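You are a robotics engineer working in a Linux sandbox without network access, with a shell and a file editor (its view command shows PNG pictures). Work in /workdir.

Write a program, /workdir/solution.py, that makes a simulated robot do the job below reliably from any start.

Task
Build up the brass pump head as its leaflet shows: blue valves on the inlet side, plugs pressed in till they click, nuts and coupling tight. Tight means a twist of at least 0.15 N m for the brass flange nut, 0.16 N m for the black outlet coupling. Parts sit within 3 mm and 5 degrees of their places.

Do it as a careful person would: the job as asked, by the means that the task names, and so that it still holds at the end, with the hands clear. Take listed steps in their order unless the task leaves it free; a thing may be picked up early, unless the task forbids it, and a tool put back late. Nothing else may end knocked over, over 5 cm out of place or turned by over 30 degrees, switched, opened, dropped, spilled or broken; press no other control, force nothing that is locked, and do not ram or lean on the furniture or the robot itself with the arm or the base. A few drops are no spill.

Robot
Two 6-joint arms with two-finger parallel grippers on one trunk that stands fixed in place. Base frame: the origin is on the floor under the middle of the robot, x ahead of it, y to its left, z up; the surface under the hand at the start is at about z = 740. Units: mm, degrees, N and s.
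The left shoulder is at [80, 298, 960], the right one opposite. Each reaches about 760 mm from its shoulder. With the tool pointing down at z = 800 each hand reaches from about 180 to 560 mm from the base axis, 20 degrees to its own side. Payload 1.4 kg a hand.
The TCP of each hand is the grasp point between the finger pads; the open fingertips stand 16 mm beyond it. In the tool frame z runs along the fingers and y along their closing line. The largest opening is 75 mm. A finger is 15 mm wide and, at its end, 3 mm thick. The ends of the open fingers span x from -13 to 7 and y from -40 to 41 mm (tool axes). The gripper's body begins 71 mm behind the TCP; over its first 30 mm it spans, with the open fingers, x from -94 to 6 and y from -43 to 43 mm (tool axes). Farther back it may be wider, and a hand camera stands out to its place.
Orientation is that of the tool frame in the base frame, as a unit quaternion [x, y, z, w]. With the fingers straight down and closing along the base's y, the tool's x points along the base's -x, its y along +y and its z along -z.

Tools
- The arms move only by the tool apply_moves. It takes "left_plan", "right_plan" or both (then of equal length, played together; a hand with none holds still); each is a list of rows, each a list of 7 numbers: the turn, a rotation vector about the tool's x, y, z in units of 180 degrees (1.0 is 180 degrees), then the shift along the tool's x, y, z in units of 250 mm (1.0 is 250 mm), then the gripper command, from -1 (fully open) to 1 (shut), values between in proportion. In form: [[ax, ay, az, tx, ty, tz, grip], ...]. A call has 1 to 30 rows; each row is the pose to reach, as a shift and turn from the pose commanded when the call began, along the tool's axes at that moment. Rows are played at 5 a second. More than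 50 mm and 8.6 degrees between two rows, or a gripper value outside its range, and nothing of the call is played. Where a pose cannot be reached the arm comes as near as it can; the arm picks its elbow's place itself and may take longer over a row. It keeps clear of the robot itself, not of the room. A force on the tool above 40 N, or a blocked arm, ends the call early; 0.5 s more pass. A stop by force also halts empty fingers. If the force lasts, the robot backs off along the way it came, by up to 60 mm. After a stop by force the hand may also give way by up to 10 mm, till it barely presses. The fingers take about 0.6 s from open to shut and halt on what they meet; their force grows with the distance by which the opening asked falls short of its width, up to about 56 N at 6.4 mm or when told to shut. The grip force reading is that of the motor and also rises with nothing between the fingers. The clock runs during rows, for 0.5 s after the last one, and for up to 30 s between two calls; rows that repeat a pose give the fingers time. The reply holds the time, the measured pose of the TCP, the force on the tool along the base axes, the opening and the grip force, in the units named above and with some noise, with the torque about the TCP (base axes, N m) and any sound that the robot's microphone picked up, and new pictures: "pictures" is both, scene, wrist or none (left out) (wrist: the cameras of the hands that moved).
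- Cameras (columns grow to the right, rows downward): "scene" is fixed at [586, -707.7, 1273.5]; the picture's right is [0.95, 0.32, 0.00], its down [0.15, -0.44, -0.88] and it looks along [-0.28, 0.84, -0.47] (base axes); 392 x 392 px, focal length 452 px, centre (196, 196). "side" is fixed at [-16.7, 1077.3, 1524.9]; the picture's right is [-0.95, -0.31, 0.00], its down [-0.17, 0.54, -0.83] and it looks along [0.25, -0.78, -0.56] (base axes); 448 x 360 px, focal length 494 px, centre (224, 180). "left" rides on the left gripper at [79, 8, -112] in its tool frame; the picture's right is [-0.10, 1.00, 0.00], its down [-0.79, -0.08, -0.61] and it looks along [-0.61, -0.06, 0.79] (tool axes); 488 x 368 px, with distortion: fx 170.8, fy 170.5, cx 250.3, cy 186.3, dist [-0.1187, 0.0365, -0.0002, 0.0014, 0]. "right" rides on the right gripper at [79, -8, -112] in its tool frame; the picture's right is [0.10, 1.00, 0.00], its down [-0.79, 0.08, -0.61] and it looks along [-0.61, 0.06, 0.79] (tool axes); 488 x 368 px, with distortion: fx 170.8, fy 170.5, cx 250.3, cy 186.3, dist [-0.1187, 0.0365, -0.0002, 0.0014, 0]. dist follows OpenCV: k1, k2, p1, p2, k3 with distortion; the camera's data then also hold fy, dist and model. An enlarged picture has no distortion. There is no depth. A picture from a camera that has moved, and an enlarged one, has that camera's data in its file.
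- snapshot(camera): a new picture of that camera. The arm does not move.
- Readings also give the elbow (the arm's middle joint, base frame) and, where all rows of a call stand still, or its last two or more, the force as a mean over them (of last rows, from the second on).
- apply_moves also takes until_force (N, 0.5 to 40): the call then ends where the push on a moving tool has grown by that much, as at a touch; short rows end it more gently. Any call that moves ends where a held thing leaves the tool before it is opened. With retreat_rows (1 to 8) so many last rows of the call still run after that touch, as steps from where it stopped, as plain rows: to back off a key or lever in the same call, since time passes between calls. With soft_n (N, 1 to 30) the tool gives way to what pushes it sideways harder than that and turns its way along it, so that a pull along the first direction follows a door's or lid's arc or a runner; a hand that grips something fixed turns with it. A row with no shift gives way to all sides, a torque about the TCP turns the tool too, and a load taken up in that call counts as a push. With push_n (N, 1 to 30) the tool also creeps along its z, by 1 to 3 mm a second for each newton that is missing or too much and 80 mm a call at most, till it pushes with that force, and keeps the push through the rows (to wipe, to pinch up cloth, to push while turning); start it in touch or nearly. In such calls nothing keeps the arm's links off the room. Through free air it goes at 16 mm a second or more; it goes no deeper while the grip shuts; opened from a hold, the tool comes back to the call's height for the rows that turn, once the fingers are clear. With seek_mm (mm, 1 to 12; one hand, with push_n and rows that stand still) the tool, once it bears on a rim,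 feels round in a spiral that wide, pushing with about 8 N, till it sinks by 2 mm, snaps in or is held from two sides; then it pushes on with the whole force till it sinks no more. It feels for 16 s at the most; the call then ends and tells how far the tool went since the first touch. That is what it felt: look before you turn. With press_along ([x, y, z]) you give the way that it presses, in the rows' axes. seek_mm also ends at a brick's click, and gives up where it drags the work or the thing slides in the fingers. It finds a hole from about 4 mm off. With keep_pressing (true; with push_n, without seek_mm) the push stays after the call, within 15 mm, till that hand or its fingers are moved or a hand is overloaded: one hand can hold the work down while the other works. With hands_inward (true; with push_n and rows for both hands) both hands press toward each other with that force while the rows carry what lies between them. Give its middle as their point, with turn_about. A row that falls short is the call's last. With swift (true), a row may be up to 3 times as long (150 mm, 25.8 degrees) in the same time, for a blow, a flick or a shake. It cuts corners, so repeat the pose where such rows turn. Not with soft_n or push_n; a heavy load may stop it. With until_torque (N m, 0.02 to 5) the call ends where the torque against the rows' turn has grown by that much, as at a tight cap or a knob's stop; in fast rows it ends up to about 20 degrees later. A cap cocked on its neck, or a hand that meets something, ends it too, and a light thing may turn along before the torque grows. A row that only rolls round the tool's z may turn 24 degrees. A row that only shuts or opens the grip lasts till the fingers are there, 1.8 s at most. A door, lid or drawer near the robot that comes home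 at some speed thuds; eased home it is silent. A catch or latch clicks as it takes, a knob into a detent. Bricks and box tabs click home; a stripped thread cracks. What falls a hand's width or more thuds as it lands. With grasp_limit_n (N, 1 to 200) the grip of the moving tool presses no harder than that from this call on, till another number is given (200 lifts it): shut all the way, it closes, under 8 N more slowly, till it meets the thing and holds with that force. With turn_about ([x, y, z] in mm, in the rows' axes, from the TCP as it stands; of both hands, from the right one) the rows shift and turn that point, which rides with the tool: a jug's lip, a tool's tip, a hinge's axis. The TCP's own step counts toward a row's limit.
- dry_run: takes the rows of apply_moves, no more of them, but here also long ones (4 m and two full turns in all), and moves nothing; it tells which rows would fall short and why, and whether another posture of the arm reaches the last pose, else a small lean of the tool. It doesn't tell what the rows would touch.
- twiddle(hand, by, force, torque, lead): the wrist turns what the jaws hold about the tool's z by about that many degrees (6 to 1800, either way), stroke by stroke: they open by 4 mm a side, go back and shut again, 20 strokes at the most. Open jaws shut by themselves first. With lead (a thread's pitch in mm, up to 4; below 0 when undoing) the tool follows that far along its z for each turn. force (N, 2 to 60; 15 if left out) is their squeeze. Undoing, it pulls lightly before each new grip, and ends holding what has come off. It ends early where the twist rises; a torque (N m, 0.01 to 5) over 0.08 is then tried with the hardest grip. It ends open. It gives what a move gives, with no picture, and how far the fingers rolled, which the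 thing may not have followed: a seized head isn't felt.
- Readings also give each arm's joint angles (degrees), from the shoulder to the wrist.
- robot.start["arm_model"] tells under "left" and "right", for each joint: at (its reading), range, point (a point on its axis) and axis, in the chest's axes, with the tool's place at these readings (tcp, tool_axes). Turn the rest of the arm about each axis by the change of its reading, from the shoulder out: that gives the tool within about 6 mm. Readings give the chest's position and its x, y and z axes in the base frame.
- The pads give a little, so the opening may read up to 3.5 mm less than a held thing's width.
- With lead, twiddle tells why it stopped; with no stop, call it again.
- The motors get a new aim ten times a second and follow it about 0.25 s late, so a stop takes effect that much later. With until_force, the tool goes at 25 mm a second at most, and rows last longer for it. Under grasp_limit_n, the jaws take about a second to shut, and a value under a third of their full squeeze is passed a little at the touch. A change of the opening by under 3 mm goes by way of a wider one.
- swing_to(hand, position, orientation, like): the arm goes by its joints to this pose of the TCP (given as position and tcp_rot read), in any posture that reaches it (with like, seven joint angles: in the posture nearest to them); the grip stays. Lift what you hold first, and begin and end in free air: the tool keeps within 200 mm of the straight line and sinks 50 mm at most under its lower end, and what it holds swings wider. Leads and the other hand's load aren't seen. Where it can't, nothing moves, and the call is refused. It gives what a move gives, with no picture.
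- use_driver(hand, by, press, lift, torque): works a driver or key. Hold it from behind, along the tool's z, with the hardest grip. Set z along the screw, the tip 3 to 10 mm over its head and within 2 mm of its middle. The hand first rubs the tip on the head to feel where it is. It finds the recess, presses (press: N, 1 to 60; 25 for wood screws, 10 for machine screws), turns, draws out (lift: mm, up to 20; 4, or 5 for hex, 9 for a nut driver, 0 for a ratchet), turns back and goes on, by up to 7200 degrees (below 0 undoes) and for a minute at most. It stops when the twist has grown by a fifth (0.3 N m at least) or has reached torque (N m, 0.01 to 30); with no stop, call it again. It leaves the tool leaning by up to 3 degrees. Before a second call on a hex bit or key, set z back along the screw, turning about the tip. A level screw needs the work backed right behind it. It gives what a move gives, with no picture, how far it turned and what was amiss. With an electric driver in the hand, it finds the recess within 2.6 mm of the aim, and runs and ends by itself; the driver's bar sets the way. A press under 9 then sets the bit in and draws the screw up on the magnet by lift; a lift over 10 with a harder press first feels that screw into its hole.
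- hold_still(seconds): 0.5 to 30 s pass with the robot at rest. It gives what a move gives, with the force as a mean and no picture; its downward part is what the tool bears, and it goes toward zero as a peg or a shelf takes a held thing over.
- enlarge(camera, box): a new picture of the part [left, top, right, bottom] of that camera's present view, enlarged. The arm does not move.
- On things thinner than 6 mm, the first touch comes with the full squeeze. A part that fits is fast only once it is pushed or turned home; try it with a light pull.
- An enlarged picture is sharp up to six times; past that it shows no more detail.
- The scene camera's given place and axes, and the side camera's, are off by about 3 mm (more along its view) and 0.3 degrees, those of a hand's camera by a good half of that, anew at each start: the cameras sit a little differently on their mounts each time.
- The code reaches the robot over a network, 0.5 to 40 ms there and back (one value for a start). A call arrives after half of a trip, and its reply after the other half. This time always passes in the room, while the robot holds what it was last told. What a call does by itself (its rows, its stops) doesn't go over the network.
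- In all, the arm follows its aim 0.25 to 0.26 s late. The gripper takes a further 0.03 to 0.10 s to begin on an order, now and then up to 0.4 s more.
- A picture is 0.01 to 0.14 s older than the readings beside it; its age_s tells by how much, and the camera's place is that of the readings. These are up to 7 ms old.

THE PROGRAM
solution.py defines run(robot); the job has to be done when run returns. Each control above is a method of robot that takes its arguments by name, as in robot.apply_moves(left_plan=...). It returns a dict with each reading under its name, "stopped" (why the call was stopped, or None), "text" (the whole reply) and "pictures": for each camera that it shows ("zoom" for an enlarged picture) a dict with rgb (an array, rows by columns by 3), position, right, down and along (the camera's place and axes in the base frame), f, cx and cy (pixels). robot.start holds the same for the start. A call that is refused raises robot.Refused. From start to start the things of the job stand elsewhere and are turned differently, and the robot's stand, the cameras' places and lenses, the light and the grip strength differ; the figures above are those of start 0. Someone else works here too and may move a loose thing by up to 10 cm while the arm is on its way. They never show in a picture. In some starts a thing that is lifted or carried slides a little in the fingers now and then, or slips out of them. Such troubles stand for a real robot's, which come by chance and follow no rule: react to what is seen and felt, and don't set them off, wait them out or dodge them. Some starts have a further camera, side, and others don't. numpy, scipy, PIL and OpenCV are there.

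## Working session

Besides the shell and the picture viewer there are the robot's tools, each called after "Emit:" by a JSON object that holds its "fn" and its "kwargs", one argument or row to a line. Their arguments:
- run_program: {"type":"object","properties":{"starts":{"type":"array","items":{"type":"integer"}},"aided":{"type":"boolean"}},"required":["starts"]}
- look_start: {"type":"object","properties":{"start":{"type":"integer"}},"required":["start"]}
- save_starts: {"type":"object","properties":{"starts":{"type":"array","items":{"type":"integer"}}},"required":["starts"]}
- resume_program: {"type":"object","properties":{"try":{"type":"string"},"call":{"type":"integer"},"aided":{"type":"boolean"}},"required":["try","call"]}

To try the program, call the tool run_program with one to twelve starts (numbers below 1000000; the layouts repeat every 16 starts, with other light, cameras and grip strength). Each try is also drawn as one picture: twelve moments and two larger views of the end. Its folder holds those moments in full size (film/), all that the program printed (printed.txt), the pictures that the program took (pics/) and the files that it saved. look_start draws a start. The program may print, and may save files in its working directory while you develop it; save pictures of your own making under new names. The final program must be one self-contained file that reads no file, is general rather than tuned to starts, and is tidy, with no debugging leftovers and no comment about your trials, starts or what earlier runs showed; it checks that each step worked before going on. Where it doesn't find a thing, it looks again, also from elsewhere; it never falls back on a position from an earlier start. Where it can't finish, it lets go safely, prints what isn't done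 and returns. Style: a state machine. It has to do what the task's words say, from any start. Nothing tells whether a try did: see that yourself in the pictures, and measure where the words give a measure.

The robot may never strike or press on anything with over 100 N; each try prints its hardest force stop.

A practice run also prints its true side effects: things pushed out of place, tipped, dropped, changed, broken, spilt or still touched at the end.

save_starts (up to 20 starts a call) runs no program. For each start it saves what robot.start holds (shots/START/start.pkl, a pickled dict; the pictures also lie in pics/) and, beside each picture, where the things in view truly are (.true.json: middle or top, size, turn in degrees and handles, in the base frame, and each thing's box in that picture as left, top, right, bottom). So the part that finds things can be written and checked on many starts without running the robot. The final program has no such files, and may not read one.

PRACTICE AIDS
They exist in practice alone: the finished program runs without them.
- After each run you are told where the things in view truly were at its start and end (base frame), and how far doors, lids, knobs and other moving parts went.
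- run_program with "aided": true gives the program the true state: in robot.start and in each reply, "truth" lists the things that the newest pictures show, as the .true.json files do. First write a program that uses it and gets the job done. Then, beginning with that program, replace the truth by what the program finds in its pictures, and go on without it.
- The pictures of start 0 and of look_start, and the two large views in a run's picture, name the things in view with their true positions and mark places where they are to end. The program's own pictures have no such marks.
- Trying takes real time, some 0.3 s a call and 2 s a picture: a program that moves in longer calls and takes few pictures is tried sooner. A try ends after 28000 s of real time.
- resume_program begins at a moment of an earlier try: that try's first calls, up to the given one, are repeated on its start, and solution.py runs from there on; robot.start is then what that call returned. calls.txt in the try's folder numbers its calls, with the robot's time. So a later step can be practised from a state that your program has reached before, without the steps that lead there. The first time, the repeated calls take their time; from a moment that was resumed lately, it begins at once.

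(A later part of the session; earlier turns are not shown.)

Emit:
{"fn": "run_program", "kwargs": {
  "starts": [32,33,40,41,42,44,45,46,47]
}}

```text
start 32: the program ran to its end; ended at 449 s after 349 calls; force stops 0; side effects: none; picture: runs/017_start32/film.png
truly, at the start (base frame, mm): blue check valve middle [298.0, 375.0, 755.0], turned 116.0 degrees; blue check valve middle [550.0, 158.0, 755.0], turned -54.0 degrees; blue check valve middle [528.0, 96.0, 755.0], turned 72.0 degrees; black valve cover middle [218.0, 23.0, 756.0], turned -99.0 degrees; red check valve middle [210.0, 282.0, 755.0], turned -57.0 degrees; red check valve middle [414.0, 281.0, 755.0], turned -163.0 degrees; red check valve middle [544.0, 247.0, 755.0], turned 145.0 degrees; black valve cover middle [280.0, 18.0, 756.0], turned -90.0 degrees; large jetter middle [313.0, -72.0, 748.0], turned 98.0 degrees; valve plug middle [222.0, 351.0, 750.0], turned 9.0 degrees; valve plug middle [431.0, 202.0, 750.0], turned -95.0 degrees; valve plug middle [355.0, 235.0, 750.0], turned -10.0 degrees; brass flange nut middle [311.0, -207.0, 747.0], turned 9.0 degrees; brass flange nut middle [285.0, -131.0, 747.0], turned 53.0 degrees; valve plug middle [241.0, 225.0, 750.0], turned -159.0 degrees; valve plug middle [374.0, 166.0, 750.0], turned -115.0 degrees
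truly, at the end (base frame, mm): blue check valve middle [298.0, 375.0, 755.0], turned 116.0 degrees; blue check valve middle [550.0, 158.0, 755.0], turned -54.0 degrees; blue check valve middle [528.0, 96.0, 755.0], turned 72.0 degrees; black valve cover middle [431.0, 33.0, 800.0], turned -90.0 degrees; red check valve middle [210.0, 282.0, 755.0], turned -57.0 degrees; red check valve middle [414.0, 281.0, 755.0], turned -163.0 degrees; red check valve middle [544.0, 247.0, 755.0], turned 145.0 degrees; black valve cover middle [379.0, 33.0, 800.0], turned -90.0 degrees; large jetter middle [405.0, -96.0, 811.0], turned 73.0 degrees; valve plug middle [222.0, 351.0, 750.0], turned 9.0 degrees; valve plug middle [431.0, 202.0, 750.0], turned -95.0 degrees; valve plug middle [355.0, 235.0, 750.0], turned -10.0 degrees; brass flange nut middle [311.0, -207.0, 747.0], turned 9.0 degrees; brass flange nut middle [285.0, -131.0, 747.0], turned 53.0 degrees; valve plug middle [241.0, 225.0, 750.0], turned -159.0 degrees; valve plug middle [374.0, 166.0, 750.0], turned -115.0 degrees
GRASP: the left arm finds no clear way
GRASP: the right arm finds no clear way
GRASP: the right arm finds no clear way
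GRASP: the left arm finds no clear way
GRASP: the left arm finds no clear way
GRASP: the right arm finds no clear way
APPROACH: the coupling doesn't lie as it did
APPROACH: the coupling doesn't lie as it did
APPROACH: the coupling doesn't lie as it did
APPROACH: the coupling doesn't lie as it did
APPROACH: the coupling doesn't lie as it did
APPROACH: the coupling doesn't lie as it did
APPROACH: the coupling doesn't lie as it did
APPROACH: the coupling doesn't lie as it did
APPROACH: the coupling doesn't lie as it did
APPROACH: the coupling doesn't lie as it did
Not done: 1 x coupling
calls 349 sim 449 real 680 cpu 149

start 33: the program ran to its end; ended at 277 s after 245 calls; force stops 0; side effects: none; picture: runs/017_start33/film.png
truly, at the start (base frame, mm): blue check valve middle [292.0, 180.0, 755.0], turned -65.0 degrees; blue check valve middle [506.0, 234.0, 755.0], turned 75.0 degrees; blue check valve middle [629.0, 142.0, 755.0], turned -62.0 degrees; black valve cover middle [288.0, 3.0, 752.0], turned -86.0 degrees; red check valve middle [557.0, 195.0, 755.0], turned 131.0 degrees; red check valve middle [621.0, 376.0, 755.0], turned -159.0 degrees; red check valve middle [390.0, 154.0, 755.0], turned -58.0 degrees; black valve cover middle [374.0, 16.0, 756.0], turned -82.0 degrees; large jetter middle [532.0, -195.0, 753.0], turned -74.0 degrees; valve plug middle [682.0, 302.0, 750.0], turned -109.0 degrees; valve plug middle [332.0, 248.0, 750.0], turned -141.0 degrees; valve plug middle [621.0, 42.0, 750.0], turned -143.0 degrees; brass flange nut middle [448.0, -194.0, 747.0], turned -160.0 degrees; brass flange nut middle [326.0, -132.0, 747.0], turned 69.0 degrees; valve plug middle [483.0, 348.0, 750.0], turned -165.0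 degrees; valve plug middle [277.0, 344.0, 750.0], turned -129.0 degrees
truly, at the end (base frame, mm): blue check valve middle [292.0, 180.0, 755.0], turned -65.0 degrees; blue check valve middle [506.0, 234.0, 755.0], turned 75.0 degrees; blue check valve middle [629.0, 142.0, 755.0], turned -62.0 degrees; black valve cover middle [288.0, 3.0, 752.0], turned -86.0 degrees; red check valve middle [557.0, 195.0, 755.0], turned 131.0 degrees; red check valve middle [621.0, 376.0, 755.0], turned -159.0 degrees; red check valve middle [390.0, 154.0, 755.0], turned -58.0 degrees; black valve cover middle [478.0, 32.0, 800.0], turned -90.0 degrees; large jetter middle [532.0, -195.0, 753.0], turned -74.0 degrees; valve plug middle [682.0, 302.0, 750.0], turned -109.0 degrees; valve plug middle [332.0, 248.0, 750.0], turned -141.0 degrees; valve plug middle [621.0, 42.0, 750.0], turned -143.0 degrees; brass flange nut middle [448.0, -194.0, 747.0], turned -160.0 degrees; brass flange nut middle [326.0, -132.0, 747.0], turned 69.0 degrees; valve plug middle [483.0, 348.0, 750.0], turned -165.0 degrees; valve plug middle [277.0, 344.0, 750.0], turned -129.0 degrees
ALIGN: the left arm was stopped: stopped in row 1 (left hand): the held thing left the tool; the commanded pose is now the measured one
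CHECK: the cover isn't in its place
No cover can be taken.
No cover can be taken.
No cover can be taken.
No cover can be taken.
Not done: 1 x cover
Not done: 1 x jetter
Not done: 1 x coupling
calls 245 sim 277 real 466 cpu 108

start 40: the program ran to its end; ended at 344 s after 279 calls; force stops 0; side effects: none; picture: runs/017_start40/film.png
truly, at the start (base frame, mm): blue check valve middle [315.0, -8.0, 755.0], turned 14.0 degrees; blue check valve middle [316.0, 265.0, 755.0], turned -114.0 degrees; blue check valve middle [356.0, -47.0, 755.0], turned 11.0 degrees; black valve cover middle [426.0, -44.0, 756.0], turned -45.0 degrees; red check valve middle [545.0, 351.0, 755.0], turned -156.0 degrees; red check valve middle [486.0, 368.0, 755.0], turned 133.0 degrees; red check valve middle [520.0, 298.0, 755.0], turned -172.0 degrees; black valve cover middle [470.0, 1.0, 756.0], turned -45.0 degrees; large jetter middle [612.0, -115.0, 753.0], turned 167.0 degrees; valve plug middle [386.0, 227.0, 750.0], turned 11.0 degrees; valve plug middle [351.0, 354.0, 750.0], turned -72.0 degrees; valve plug middle [412.0, 343.0, 750.0], turned -145.0 degrees; brass flange nut middle [660.0, -215.0, 747.0], turned 41.0 degrees; brass flange nut middle [503.0, -154.0, 747.0], turned 20.0 degrees; valve plug middle [377.0, 88.0, 750.0], turned -105.0 degrees; valve plug middle [266.0, 167.0, 750.0], turned -139.0 degrees
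truly, at the end (base frame, mm): blue check valve middle [315.0, -8.0, 755.0], turned 14.0 degrees; blue check valve middle [316.0, 265.0, 755.0], turned -114.0 degrees; blue check valve middle [356.0, -47.0, 755.0], turned 11.0 degrees; black valve cover middle [549.0, 124.0, 819.0], turned -45.0 degrees; red check valve middle [545.0, 351.0, 755.0], turned -156.0 degrees; red check valve middle [486.0, 368.0, 755.0], turned 133.0 degrees; red check valve middle [520.0, 298.0, 755.0], turned -172.0 degrees; black valve cover middle [526.0, 78.0, 800.0], turned -45.0 degrees; large jetter middle [612.0, -115.0, 753.0], turned 167.0 degrees; valve plug middle [386.0, 227.0, 750.0], turned 11.0 degrees; valve plug middle [351.0, 354.0, 750.0], turned -72.0 degrees; valve plug middle [412.0, 343.0, 750.0], turned -145.0 degrees; brass flange nut middle [660.0, -215.0, 747.0], turned 41.0 degrees; brass flange nut middle [503.0, -154.0, 747.0], turned 20.0 degrees; valve plug middle [377.0, 88.0, 750.0], turned -105.0 degrees; valve plug middle [266.0, 167.0, 750.0], turned -139.0 degrees
CHECK: the cover isn't in its place
No loose cover was seen.
No loose cover was seen.
No loose cover was seen.
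No loose cover was seen.
Not done: 1 x cover
Not done: 1 x jetter
Not done: 1 x coupling
calls 279 sim 344 real 525 cpu 91

start 41: the program ran to its end; ended at 155 s after 131 calls; force stops 0; side effects: none; picture: runs/017_start41/film.png
truly, at the start (base frame, mm): blue check valve middle [532.0, 167.0, 755.0], turned -62.0 degrees; blue check valve middle [524.0, 30.0, 755.0], turned -133.0 degrees; blue check valve middle [542.0, 84.0, 755.0], turned 57.0 degrees; black valve cover middle [205.0, -82.0, 752.0], turned -86.0 degrees; red check valve middle [299.0, 172.0, 755.0], turned 12.0 degrees; red check valve middle [277.0, 360.0, 755.0], turned 80.0 degrees; red check valve middle [191.0, 347.0, 755.0], turned 73.0 degrees; black valve cover middle [296.0, 18.0, 756.0], turned -87.0 degrees; large jetter middle [348.0, -152.0, 753.0], turned -60.0 degrees; valve plug middle [522.0, 245.0, 750.0], turned -11.0 degrees; valve plug middle [381.0, 267.0, 750.0], turned 145.0 degrees; valve plug middle [422.0, 368.0, 750.0], turned -49.0 degrees; brass flange nut middle [282.0, -199.0, 747.0], turned 23.0 degrees; brass flange nut middle [486.0, -241.0, 747.0], turned 176.0 degrees; valve plug middle [223.0, 122.0, 750.0], turned -21.0 degrees; valve plug middle [214.0, 185.0, 750.0], turned 67.0 degrees
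truly, at the end (base frame, mm): blue check valve middle [532.0, 167.0, 755.0], turned -62.0 degrees; blue check valve middle [524.0, 30.0, 755.0], turned -133.0 degrees; blue check valve middle [542.0, 84.0, 755.0], turned 57.0 degrees; black valve cover middle [205.0, -82.0, 752.0], turned -86.0 degrees; red check valve middle [299.0, 172.0, 755.0], turned 12.0 degrees; red check valve middle [277.0, 360.0, 755.0], turned 80.0 degrees; red check valve middle [191.0, 347.0, 755.0], turned 73.0 degrees; black valve cover middle [377.0, 34.0, 820.0], turned -90.0 degrees; large jetter middle [348.0, -152.0, 753.0], turned -60.0 degrees; valve plug middle [522.0, 245.0, 750.0], turned -11.0 degrees; valve plug middle [381.0, 267.0, 750.0], turned 145.0 degrees; valve plug middle [422.0, 368.0, 750.0], turned -49.0 degrees; brass flange nut middle [282.0, -199.0, 747.0], turned 23.0 degrees; brass flange nut middle [486.0, -241.0, 747.0], turned 176.0 degrees; valve plug middle [223.0, 122.0, 750.0], turned -21.0 degrees; valve plug middle [214.0, 185.0, 750.0], turned 67.0 degrees
Not done: 2 x cover
Not done: 1 x jetter
Not done: 1 x coupling
calls 131 sim 155 real 269 cpu 47

start 42: the program ran to its end; ended at 280 s after 247 calls; force stops 0; side effects: none; picture: runs/017_start42/film.png
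truly, at the start (base frame, mm): blue check valve middle [269.0, 256.0, 755.0], turned -7.0 degrees; blue check valve middle [544.0, 381.0, 755.0], turned 26.0 degrees; blue check valve middle [656.0, 217.0, 755.0], turned 6.0 degrees; black valve cover middle [291.0, 13.0, 753.0], turned -85.0 degrees; red check valve middle [430.0, 242.0, 755.0], turned -42.0 degrees; red check valve middle [511.0, 210.0, 755.0], turned 159.0 degrees; red check valve middle [402.0, 298.0, 755.0], turned 56.0 degrees; black valve cover middle [390.0, -1.0, 756.0], turned -86.0 degrees; large jetter middle [385.0, -151.0, 753.0], turned -103.0 degrees; valve plug middle [599.0, 193.0, 750.0], turned -76.0 degrees; valve plug middle [620.0, 126.0, 750.0], turned -110.0 degrees; valve plug middle [521.0, 324.0, 750.0], turned 7.0 degrees; brass flange nut middle [590.0, -260.0, 747.0], turned -47.0 degrees; brass flange nut middle [332.0, -214.0, 747.0], turned -59.0 degrees; valve plug middle [676.0, 388.0, 750.0], turned 129.0 degrees; valve plug middle [469.0, 333.0, 750.0], turned 156.0 degrees
truly, at the end (base frame, mm): blue check valve middle [269.0, 256.0, 755.0], turned -7.0 degrees; blue check valve middle [544.0, 381.0, 755.0], turned 26.0 degrees; blue check valve middle [656.0, 217.0, 755.0], turned 6.0 degrees; black valve cover middle [417.0, 35.0, 748.0], turned -90.0 degrees; red check valve middle [430.0, 242.0, 755.0], turned -42.0 degrees; red check valve middle [511.0, 210.0, 755.0], turned 159.0 degrees; red check valve middle [402.0, 298.0, 755.0], turned 56.0 degrees; black valve cover middle [478.0, 32.0, 800.0], turned -90.0 degrees; large jetter middle [385.0, -151.0, 753.0], turned -103.0 degrees; valve plug middle [599.0, 193.0, 750.0], turned -76.0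 degrees; valve plug middle [620.0, 126.0, 750.0], turned -110.0 degrees; valve plug middle [521.0, 324.0, 750.0], turned 7.0 degrees; brass flange nut middle [590.0, -260.0, 747.0], turned -47.0 degrees; brass flange nut middle [332.0, -214.0, 747.0], turned -59.0 degrees; valve plug middle [676.0, 388.0, 750.0], turned 129.0 degrees; valve plug middle [469.0, 333.0, 750.0], turned 156.0 degrees
CHECK: the cover isn't in its place
ALIGN: the left arm was stopped: stopped in row 6 (left hand): the held thing left the tool; the commanded pose is now the measured one
No loose cover was seen.
No cover can be taken.
No cover can be taken.
No cover can be taken.
Not done: 1 x cover
Not done: 1 x jetter
Not done: 1 x coupling
calls 247 sim 280 real 473 cpu 100

start 44: the program ran to its end; ended at 181 s after 148 calls; force stops 0; side effects: none; picture: runs/017_start44/film.png
truly, at the start (base frame, mm): blue check valve middle [488.0, 357.0, 755.0], turned -152.0 degrees; blue check valve middle [272.0, 191.0, 755.0], turned 48.0 degrees; blue check valve middle [324.0, 363.0, 755.0], turned 128.0 degrees; black valve cover middle [173.0, 48.0, 744.0], turned -91.0 degrees; red check valve middle [573.0, 415.0, 755.0], turned 171.0 degrees; red check valve middle [343.0, 230.0, 755.0], turned 78.0 degrees; red check valve middle [238.0, 418.0, 755.0], turned -170.0 degrees; black valve cover middle [286.0, 55.0, 756.0], turned -94.0 degrees; large jetter middle [386.0, -124.0, 753.0], turned -58.0 degrees; valve plug middle [296.0, 260.0, 750.0], turned 94.0 degrees; valve plug middle [221.0, 204.0, 750.0], turned 77.0 degrees; valve plug middle [174.0, 289.0, 750.0], turned 23.0 degrees; brass flange nut middle [506.0, 27.0, 747.0], turned 66.0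 degrees; brass flange nut middle [276.0, -238.0, 747.0], turned 136.0 degrees; valve plug middle [634.0, 281.0, 750.0], turned 33.0 degrees; valve plug middle [510.0, 88.0, 750.0], turned 138.0 degrees
truly, at the end (base frame, mm): blue check valve middle [488.0, 357.0, 755.0], turned -152.0 degrees; blue check valve middle [272.0, 191.0, 755.0], turned 48.0 degrees; blue check valve middle [324.0, 363.0, 755.0], turned 128.0 degrees; black valve cover middle [173.0, 48.0, 744.0], turned -91.0 degrees; red check valve middle [573.0, 415.0, 755.0], turned 171.0 degrees; red check valve middle [343.0, 230.0, 755.0], turned 78.0 degrees; red check valve middle [238.0, 418.0, 755.0], turned -170.0 degrees; black valve cover middle [377.0, 83.0, 820.0], turned -90.0 degrees; large jetter middle [386.0, -124.0, 753.0], turned -58.0 degrees; valve plug middle [296.0, 260.0, 750.0], turned 94.0 degrees; valve plug middle [221.0, 204.0, 750.0], turned 77.0 degrees; valve plug middle [174.0, 289.0, 750.0], turned 23.0 degrees; brass flange nut middle [506.0, 27.0, 747.0], turned 66.0 degrees; brass flange nut middle [276.0, -238.0, 747.0], turned 136.0 degrees; valve plug middle [634.0, 281.0, 750.0], turned 33.0 degrees; valve plug middle [510.0, 88.0, 750.0], turned 138.0 degrees
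Not done: 2 x cover
Not done: 1 x jetter
Not done: 1 x coupling
calls 148 sim 180 real 302 cpu 55

start 45: the program ran to its end; ended at 160 s after 130 calls; force stops 0; side effects: none; picture: runs/017_start45/film.png
truly, at the start (base frame, mm): blue check valve middle [435.0, 230.0, 755.0], turned 12.0 degrees; blue check valve middle [518.0, 4.0, 755.0], turned 116.0 degrees; blue check valve middle [228.0, 119.0, 755.0], turned 119.0 degrees; black valve cover middle [202.0, -111.0, 756.0], turned -97.0 degrees; red check valve middle [389.0, 46.0, 755.0], turned -43.0 degrees; red check valve middle [280.0, 40.0, 755.0], turned 178.0 degrees; red check valve middle [175.0, 162.0, 755.0], turned 42.0 degrees; black valve cover middle [285.0, -141.0, 756.0], turned -95.0 degrees; large jetter middle [373.0, -365.0, 753.0], turned 82.0 degrees; valve plug middle [300.0, 132.0, 750.0], turned 84.0 degrees; valve plug middle [489.0, -120.0, 750.0], turned 29.0 degrees; valve plug middle [339.0, 80.0, 750.0], turned 71.0 degrees; brass flange nut middle [531.0, -206.0, 747.0], turned -22.0 degrees; brass flange nut middle [455.0, -352.0, 747.0], turned 78.0 degrees; valve plug middle [492.0, 56.0, 750.0], turned -77.0 degrees; valve plug middle [431.0, 122.0, 750.0], turned 145.0 degrees
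truly, at the end (base frame, mm): blue check valve middle [435.0, 230.0, 755.0], turned 12.0 degrees; blue check valve middle [518.0, 4.0, 755.0], turned 116.0 degrees; blue check valve middle [228.0, 119.0, 755.0], turned 119.0 degrees; black valve cover middle [202.0, -111.0, 756.0], turned -97.0 degrees; red check valve middle [389.0, 46.0, 755.0], turned -43.0 degrees; red check valve middle [280.0, 40.0, 755.0], turned 178.0 degrees; red check valve middle [175.0, 162.0, 755.0], turned 42.0 degrees; black valve cover middle [377.0, -117.0, 820.0], turned -90.0 degrees; large jetter middle [373.0, -365.0, 753.0], turned 82.0 degrees; valve plug middle [300.0, 132.0, 750.0], turned 84.0 degrees; valve plug middle [489.0, -120.0, 750.0], turned 29.0 degrees; valve plug middle [339.0, 80.0, 750.0], turned 71.0 degrees; brass flange nut middle [531.0, -206.0, 747.0], turned -22.0 degrees; brass flange nut middle [455.0, -352.0, 747.0], turned 78.0 degrees; valve plug middle [492.0, 56.0, 750.0], turned -77.0 degrees; valve plug middle [431.0, 122.0, 750.0], turned 145.0 degrees
Not done: 2 x cover
Not done: 1 x jetter
Not done: 1 x coupling
calls 130 sim 160 real 260 cpu 43

start 46: the program ran to its end; ended at 154 s after 127 calls; force stops 0; side effects: none; picture: runs/017_start46/film.png
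truly, at the start (base frame, mm): blue check valve middle [280.0, 353.0, 755.0], turned -80.0 degrees; blue check valve middle [376.0, 220.0, 755.0], turned 89.0 degrees; blue check valve middle [406.0, 372.0, 755.0], turned -47.0 degrees; black valve cover middle [189.0, 28.0, 751.0], turned -90.0 degrees; red check valve middle [203.0, 236.0, 755.0], turned -70.0 degrees; red check valve middle [470.0, 290.0, 755.0], turned 66.0 degrees; red check valve middle [575.0, 172.0, 755.0], turned -96.0 degrees; black valve cover middle [279.0, 14.0, 756.0], turned -78.0 degrees; large jetter middle [331.0, -265.0, 753.0], turned 16.0 degrees; valve plug middle [196.0, 296.0, 750.0], turned 178.0 degrees; valve plug middle [543.0, 309.0, 750.0], turned 95.0 degrees; valve plug middle [255.0, 191.0, 750.0], turned 71.0 degrees; brass flange nut middle [323.0, 217.0, 747.0], turned 59.0 degrees; brass flange nut middle [481.0, -217.0, 747.0], turned -85.0 degrees; valve plug middle [457.0, 360.0, 750.0], turned 44.0 degrees; valve plug middle [273.0, 282.0, 750.0], turned 17.0 degrees
truly, at the end (base frame, mm): blue check valve middle [280.0, 353.0, 755.0], turned -80.0 degrees; blue check valve middle [376.0, 220.0, 755.0], turned 89.0 degrees; blue check valve middle [406.0, 372.0, 755.0], turned -47.0 degrees; black valve cover middle [189.0, 28.0, 751.0], turned -90.0 degrees; red check valve middle [203.0, 236.0, 755.0], turned -70.0 degrees; red check valve middle [470.0, 290.0, 755.0], turned 66.0 degrees; red check valve middle [575.0, 172.0, 755.0], turned -96.0 degrees; black valve cover middle [377.0, 32.0, 820.0], turned -90.0 degrees; large jetter middle [331.0, -265.0, 753.0], turned 16.0 degrees; valve plug middle [196.0, 296.0, 750.0], turned 178.0 degrees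; valve plug middle [543.0, 309.0, 750.0], turned 95.0 degrees; valve plug middle [255.0, 191.0, 750.0], turned 71.0 degrees; brass flange nut middle [323.0, 217.0, 747.0], turned 59.0 degrees; brass flange nut middle [481.0, -217.0, 747.0], turned -85.0 degrees; valve plug middle [457.0, 360.0, 750.0], turned 44.0 degrees; valve plug middle [273.0, 282.0, 750.0], turned 17.0 degrees
Not done: 2 x cover
Not done: 1 x jetter
Not done: 1 x coupling
calls 127 sim 154 real 264 cpu 46

start 47: the program ran to its end; ended at 357 s after 288 calls; force stops 0; side effects: none; picture: runs/017_start47/film.png
truly, at the start (base frame, mm): blue check valve middle [454.0, 222.0, 755.0], turned 20.0 degrees; blue check valve middle [496.0, 140.0, 755.0], turned -171.0 degrees; blue check valve middle [275.0, 159.0, 755.0], turned 153.0 degrees; black valve cover middle [192.0, -155.0, 754.0], turned -78.0 degrees; red check valve middle [281.0, 221.0, 755.0], turned -55.0 degrees; red check valve middle [513.0, -39.0, 755.0], turned -163.0 degrees; red check valve middle [214.0, 7.0, 755.0], turned -90.0 degrees; black valve cover middle [282.0, -142.0, 756.0], turned -81.0 degrees; large jetter middle [284.0, -402.0, 753.0], turned -13.0 degrees; valve plug middle [292.0, 87.0, 750.0], turned -118.0 degrees; valve plug middle [590.0, 112.0, 750.0], turned -152.0 degrees; valve plug middle [348.0, 55.0, 750.0], turned 162.0 degrees; brass flange nut middle [462.0, -369.0, 747.0], turned -4.0 degrees; brass flange nut middle [205.0, -422.0, 747.0], turned -39.0 degrees; valve plug middle [522.0, -90.0, 750.0], turned -51.0 degrees; valve plug middle [279.0, 19.0, 750.0], turned 151.0 degrees
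truly, at the end (base frame, mm): blue check valve middle [454.0, 222.0, 755.0], turned 20.0 degrees; blue check valve middle [496.0, 140.0, 755.0], turned -171.0 degrees; blue check valve middle [275.0, 159.0, 755.0], turned 153.0 degrees; black valve cover middle [192.0, -155.0, 754.0], turned -78.0 degrees; red check valve middle [281.0, 221.0, 755.0], turned -55.0 degrees; red check valve middle [513.0, -39.0, 755.0], turned -163.0 degrees; red check valve middle [214.0, 7.0, 755.0], turned -90.0 degrees; black valve cover middle [378.0, -117.0, 800.0], turned -90.0 degrees; large jetter middle [284.0, -402.0, 753.0], turned -13.0 degrees; valve plug middle [292.0, 87.0, 750.0], turned -118.0 degrees; valve plug middle [590.0, 112.0, 750.0], turned -152.0 degrees; valve plug middle [348.0, 55.0, 750.0], turned 162.0 degrees; brass flange nut middle [462.0, -369.0, 747.0], turned -4.0 degrees; brass flange nut middle [205.0, -422.0, 747.0], turned -39.0 degrees; valve plug middle [522.0, -90.0, 750.0], turned -51.0 degrees; valve plug middle [279.0, 19.0, 750.0], turned 151.0 degrees
GRASP: the right arm finds no clear way
GRASP: the right arm finds no clear way
RAKE: row 1 steps farther than a row can; nothing moved
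RAKE: row 1 steps farther than a row can; nothing moved
RAKE: row 1 steps farther than a row can; nothing moved
RAKE: row 1 steps farther than a row can; nothing moved
RAKE: row 1 steps farther than a row can; nothing moved
RAKE: the right arm finds no clear way
RAKE: row 1 steps farther than a row can; nothing moved
RAKE: row 1 steps farther than a row can; nothing moved
Not done: 1 x cover
Not done: 1 x jetter
Not done: 1 x coupling
calls 281 sim 356 real 545 cpu 121
```

```bash
cd /workdir && ls && wc -l src/*.py && ls runs | tail -20
```

```text
exp
pics
py
runs
shots
solution.py
src
start0
tools
view
  116 src/a_geometry.py
  196 src/b_shapes.py
  228 src/c_vision.py
  275 src/d_arm.py
   42 src/e_room.py
  106 src/f_parts.py
  159 src/g_bench.py
  232 src/h_plan.py
   80 src/i_skills.py
  465 src/z_main.py
 1899 total
012_start30
013_start28
014_start19
014_start22
014_start27
015_start18
015_start19
015_start22
015_start23
015_start27
016_start28
017_start32
017_start33
017_start40
017_start41
017_start42
017_start44
017_start45
017_start46
017_start47
```

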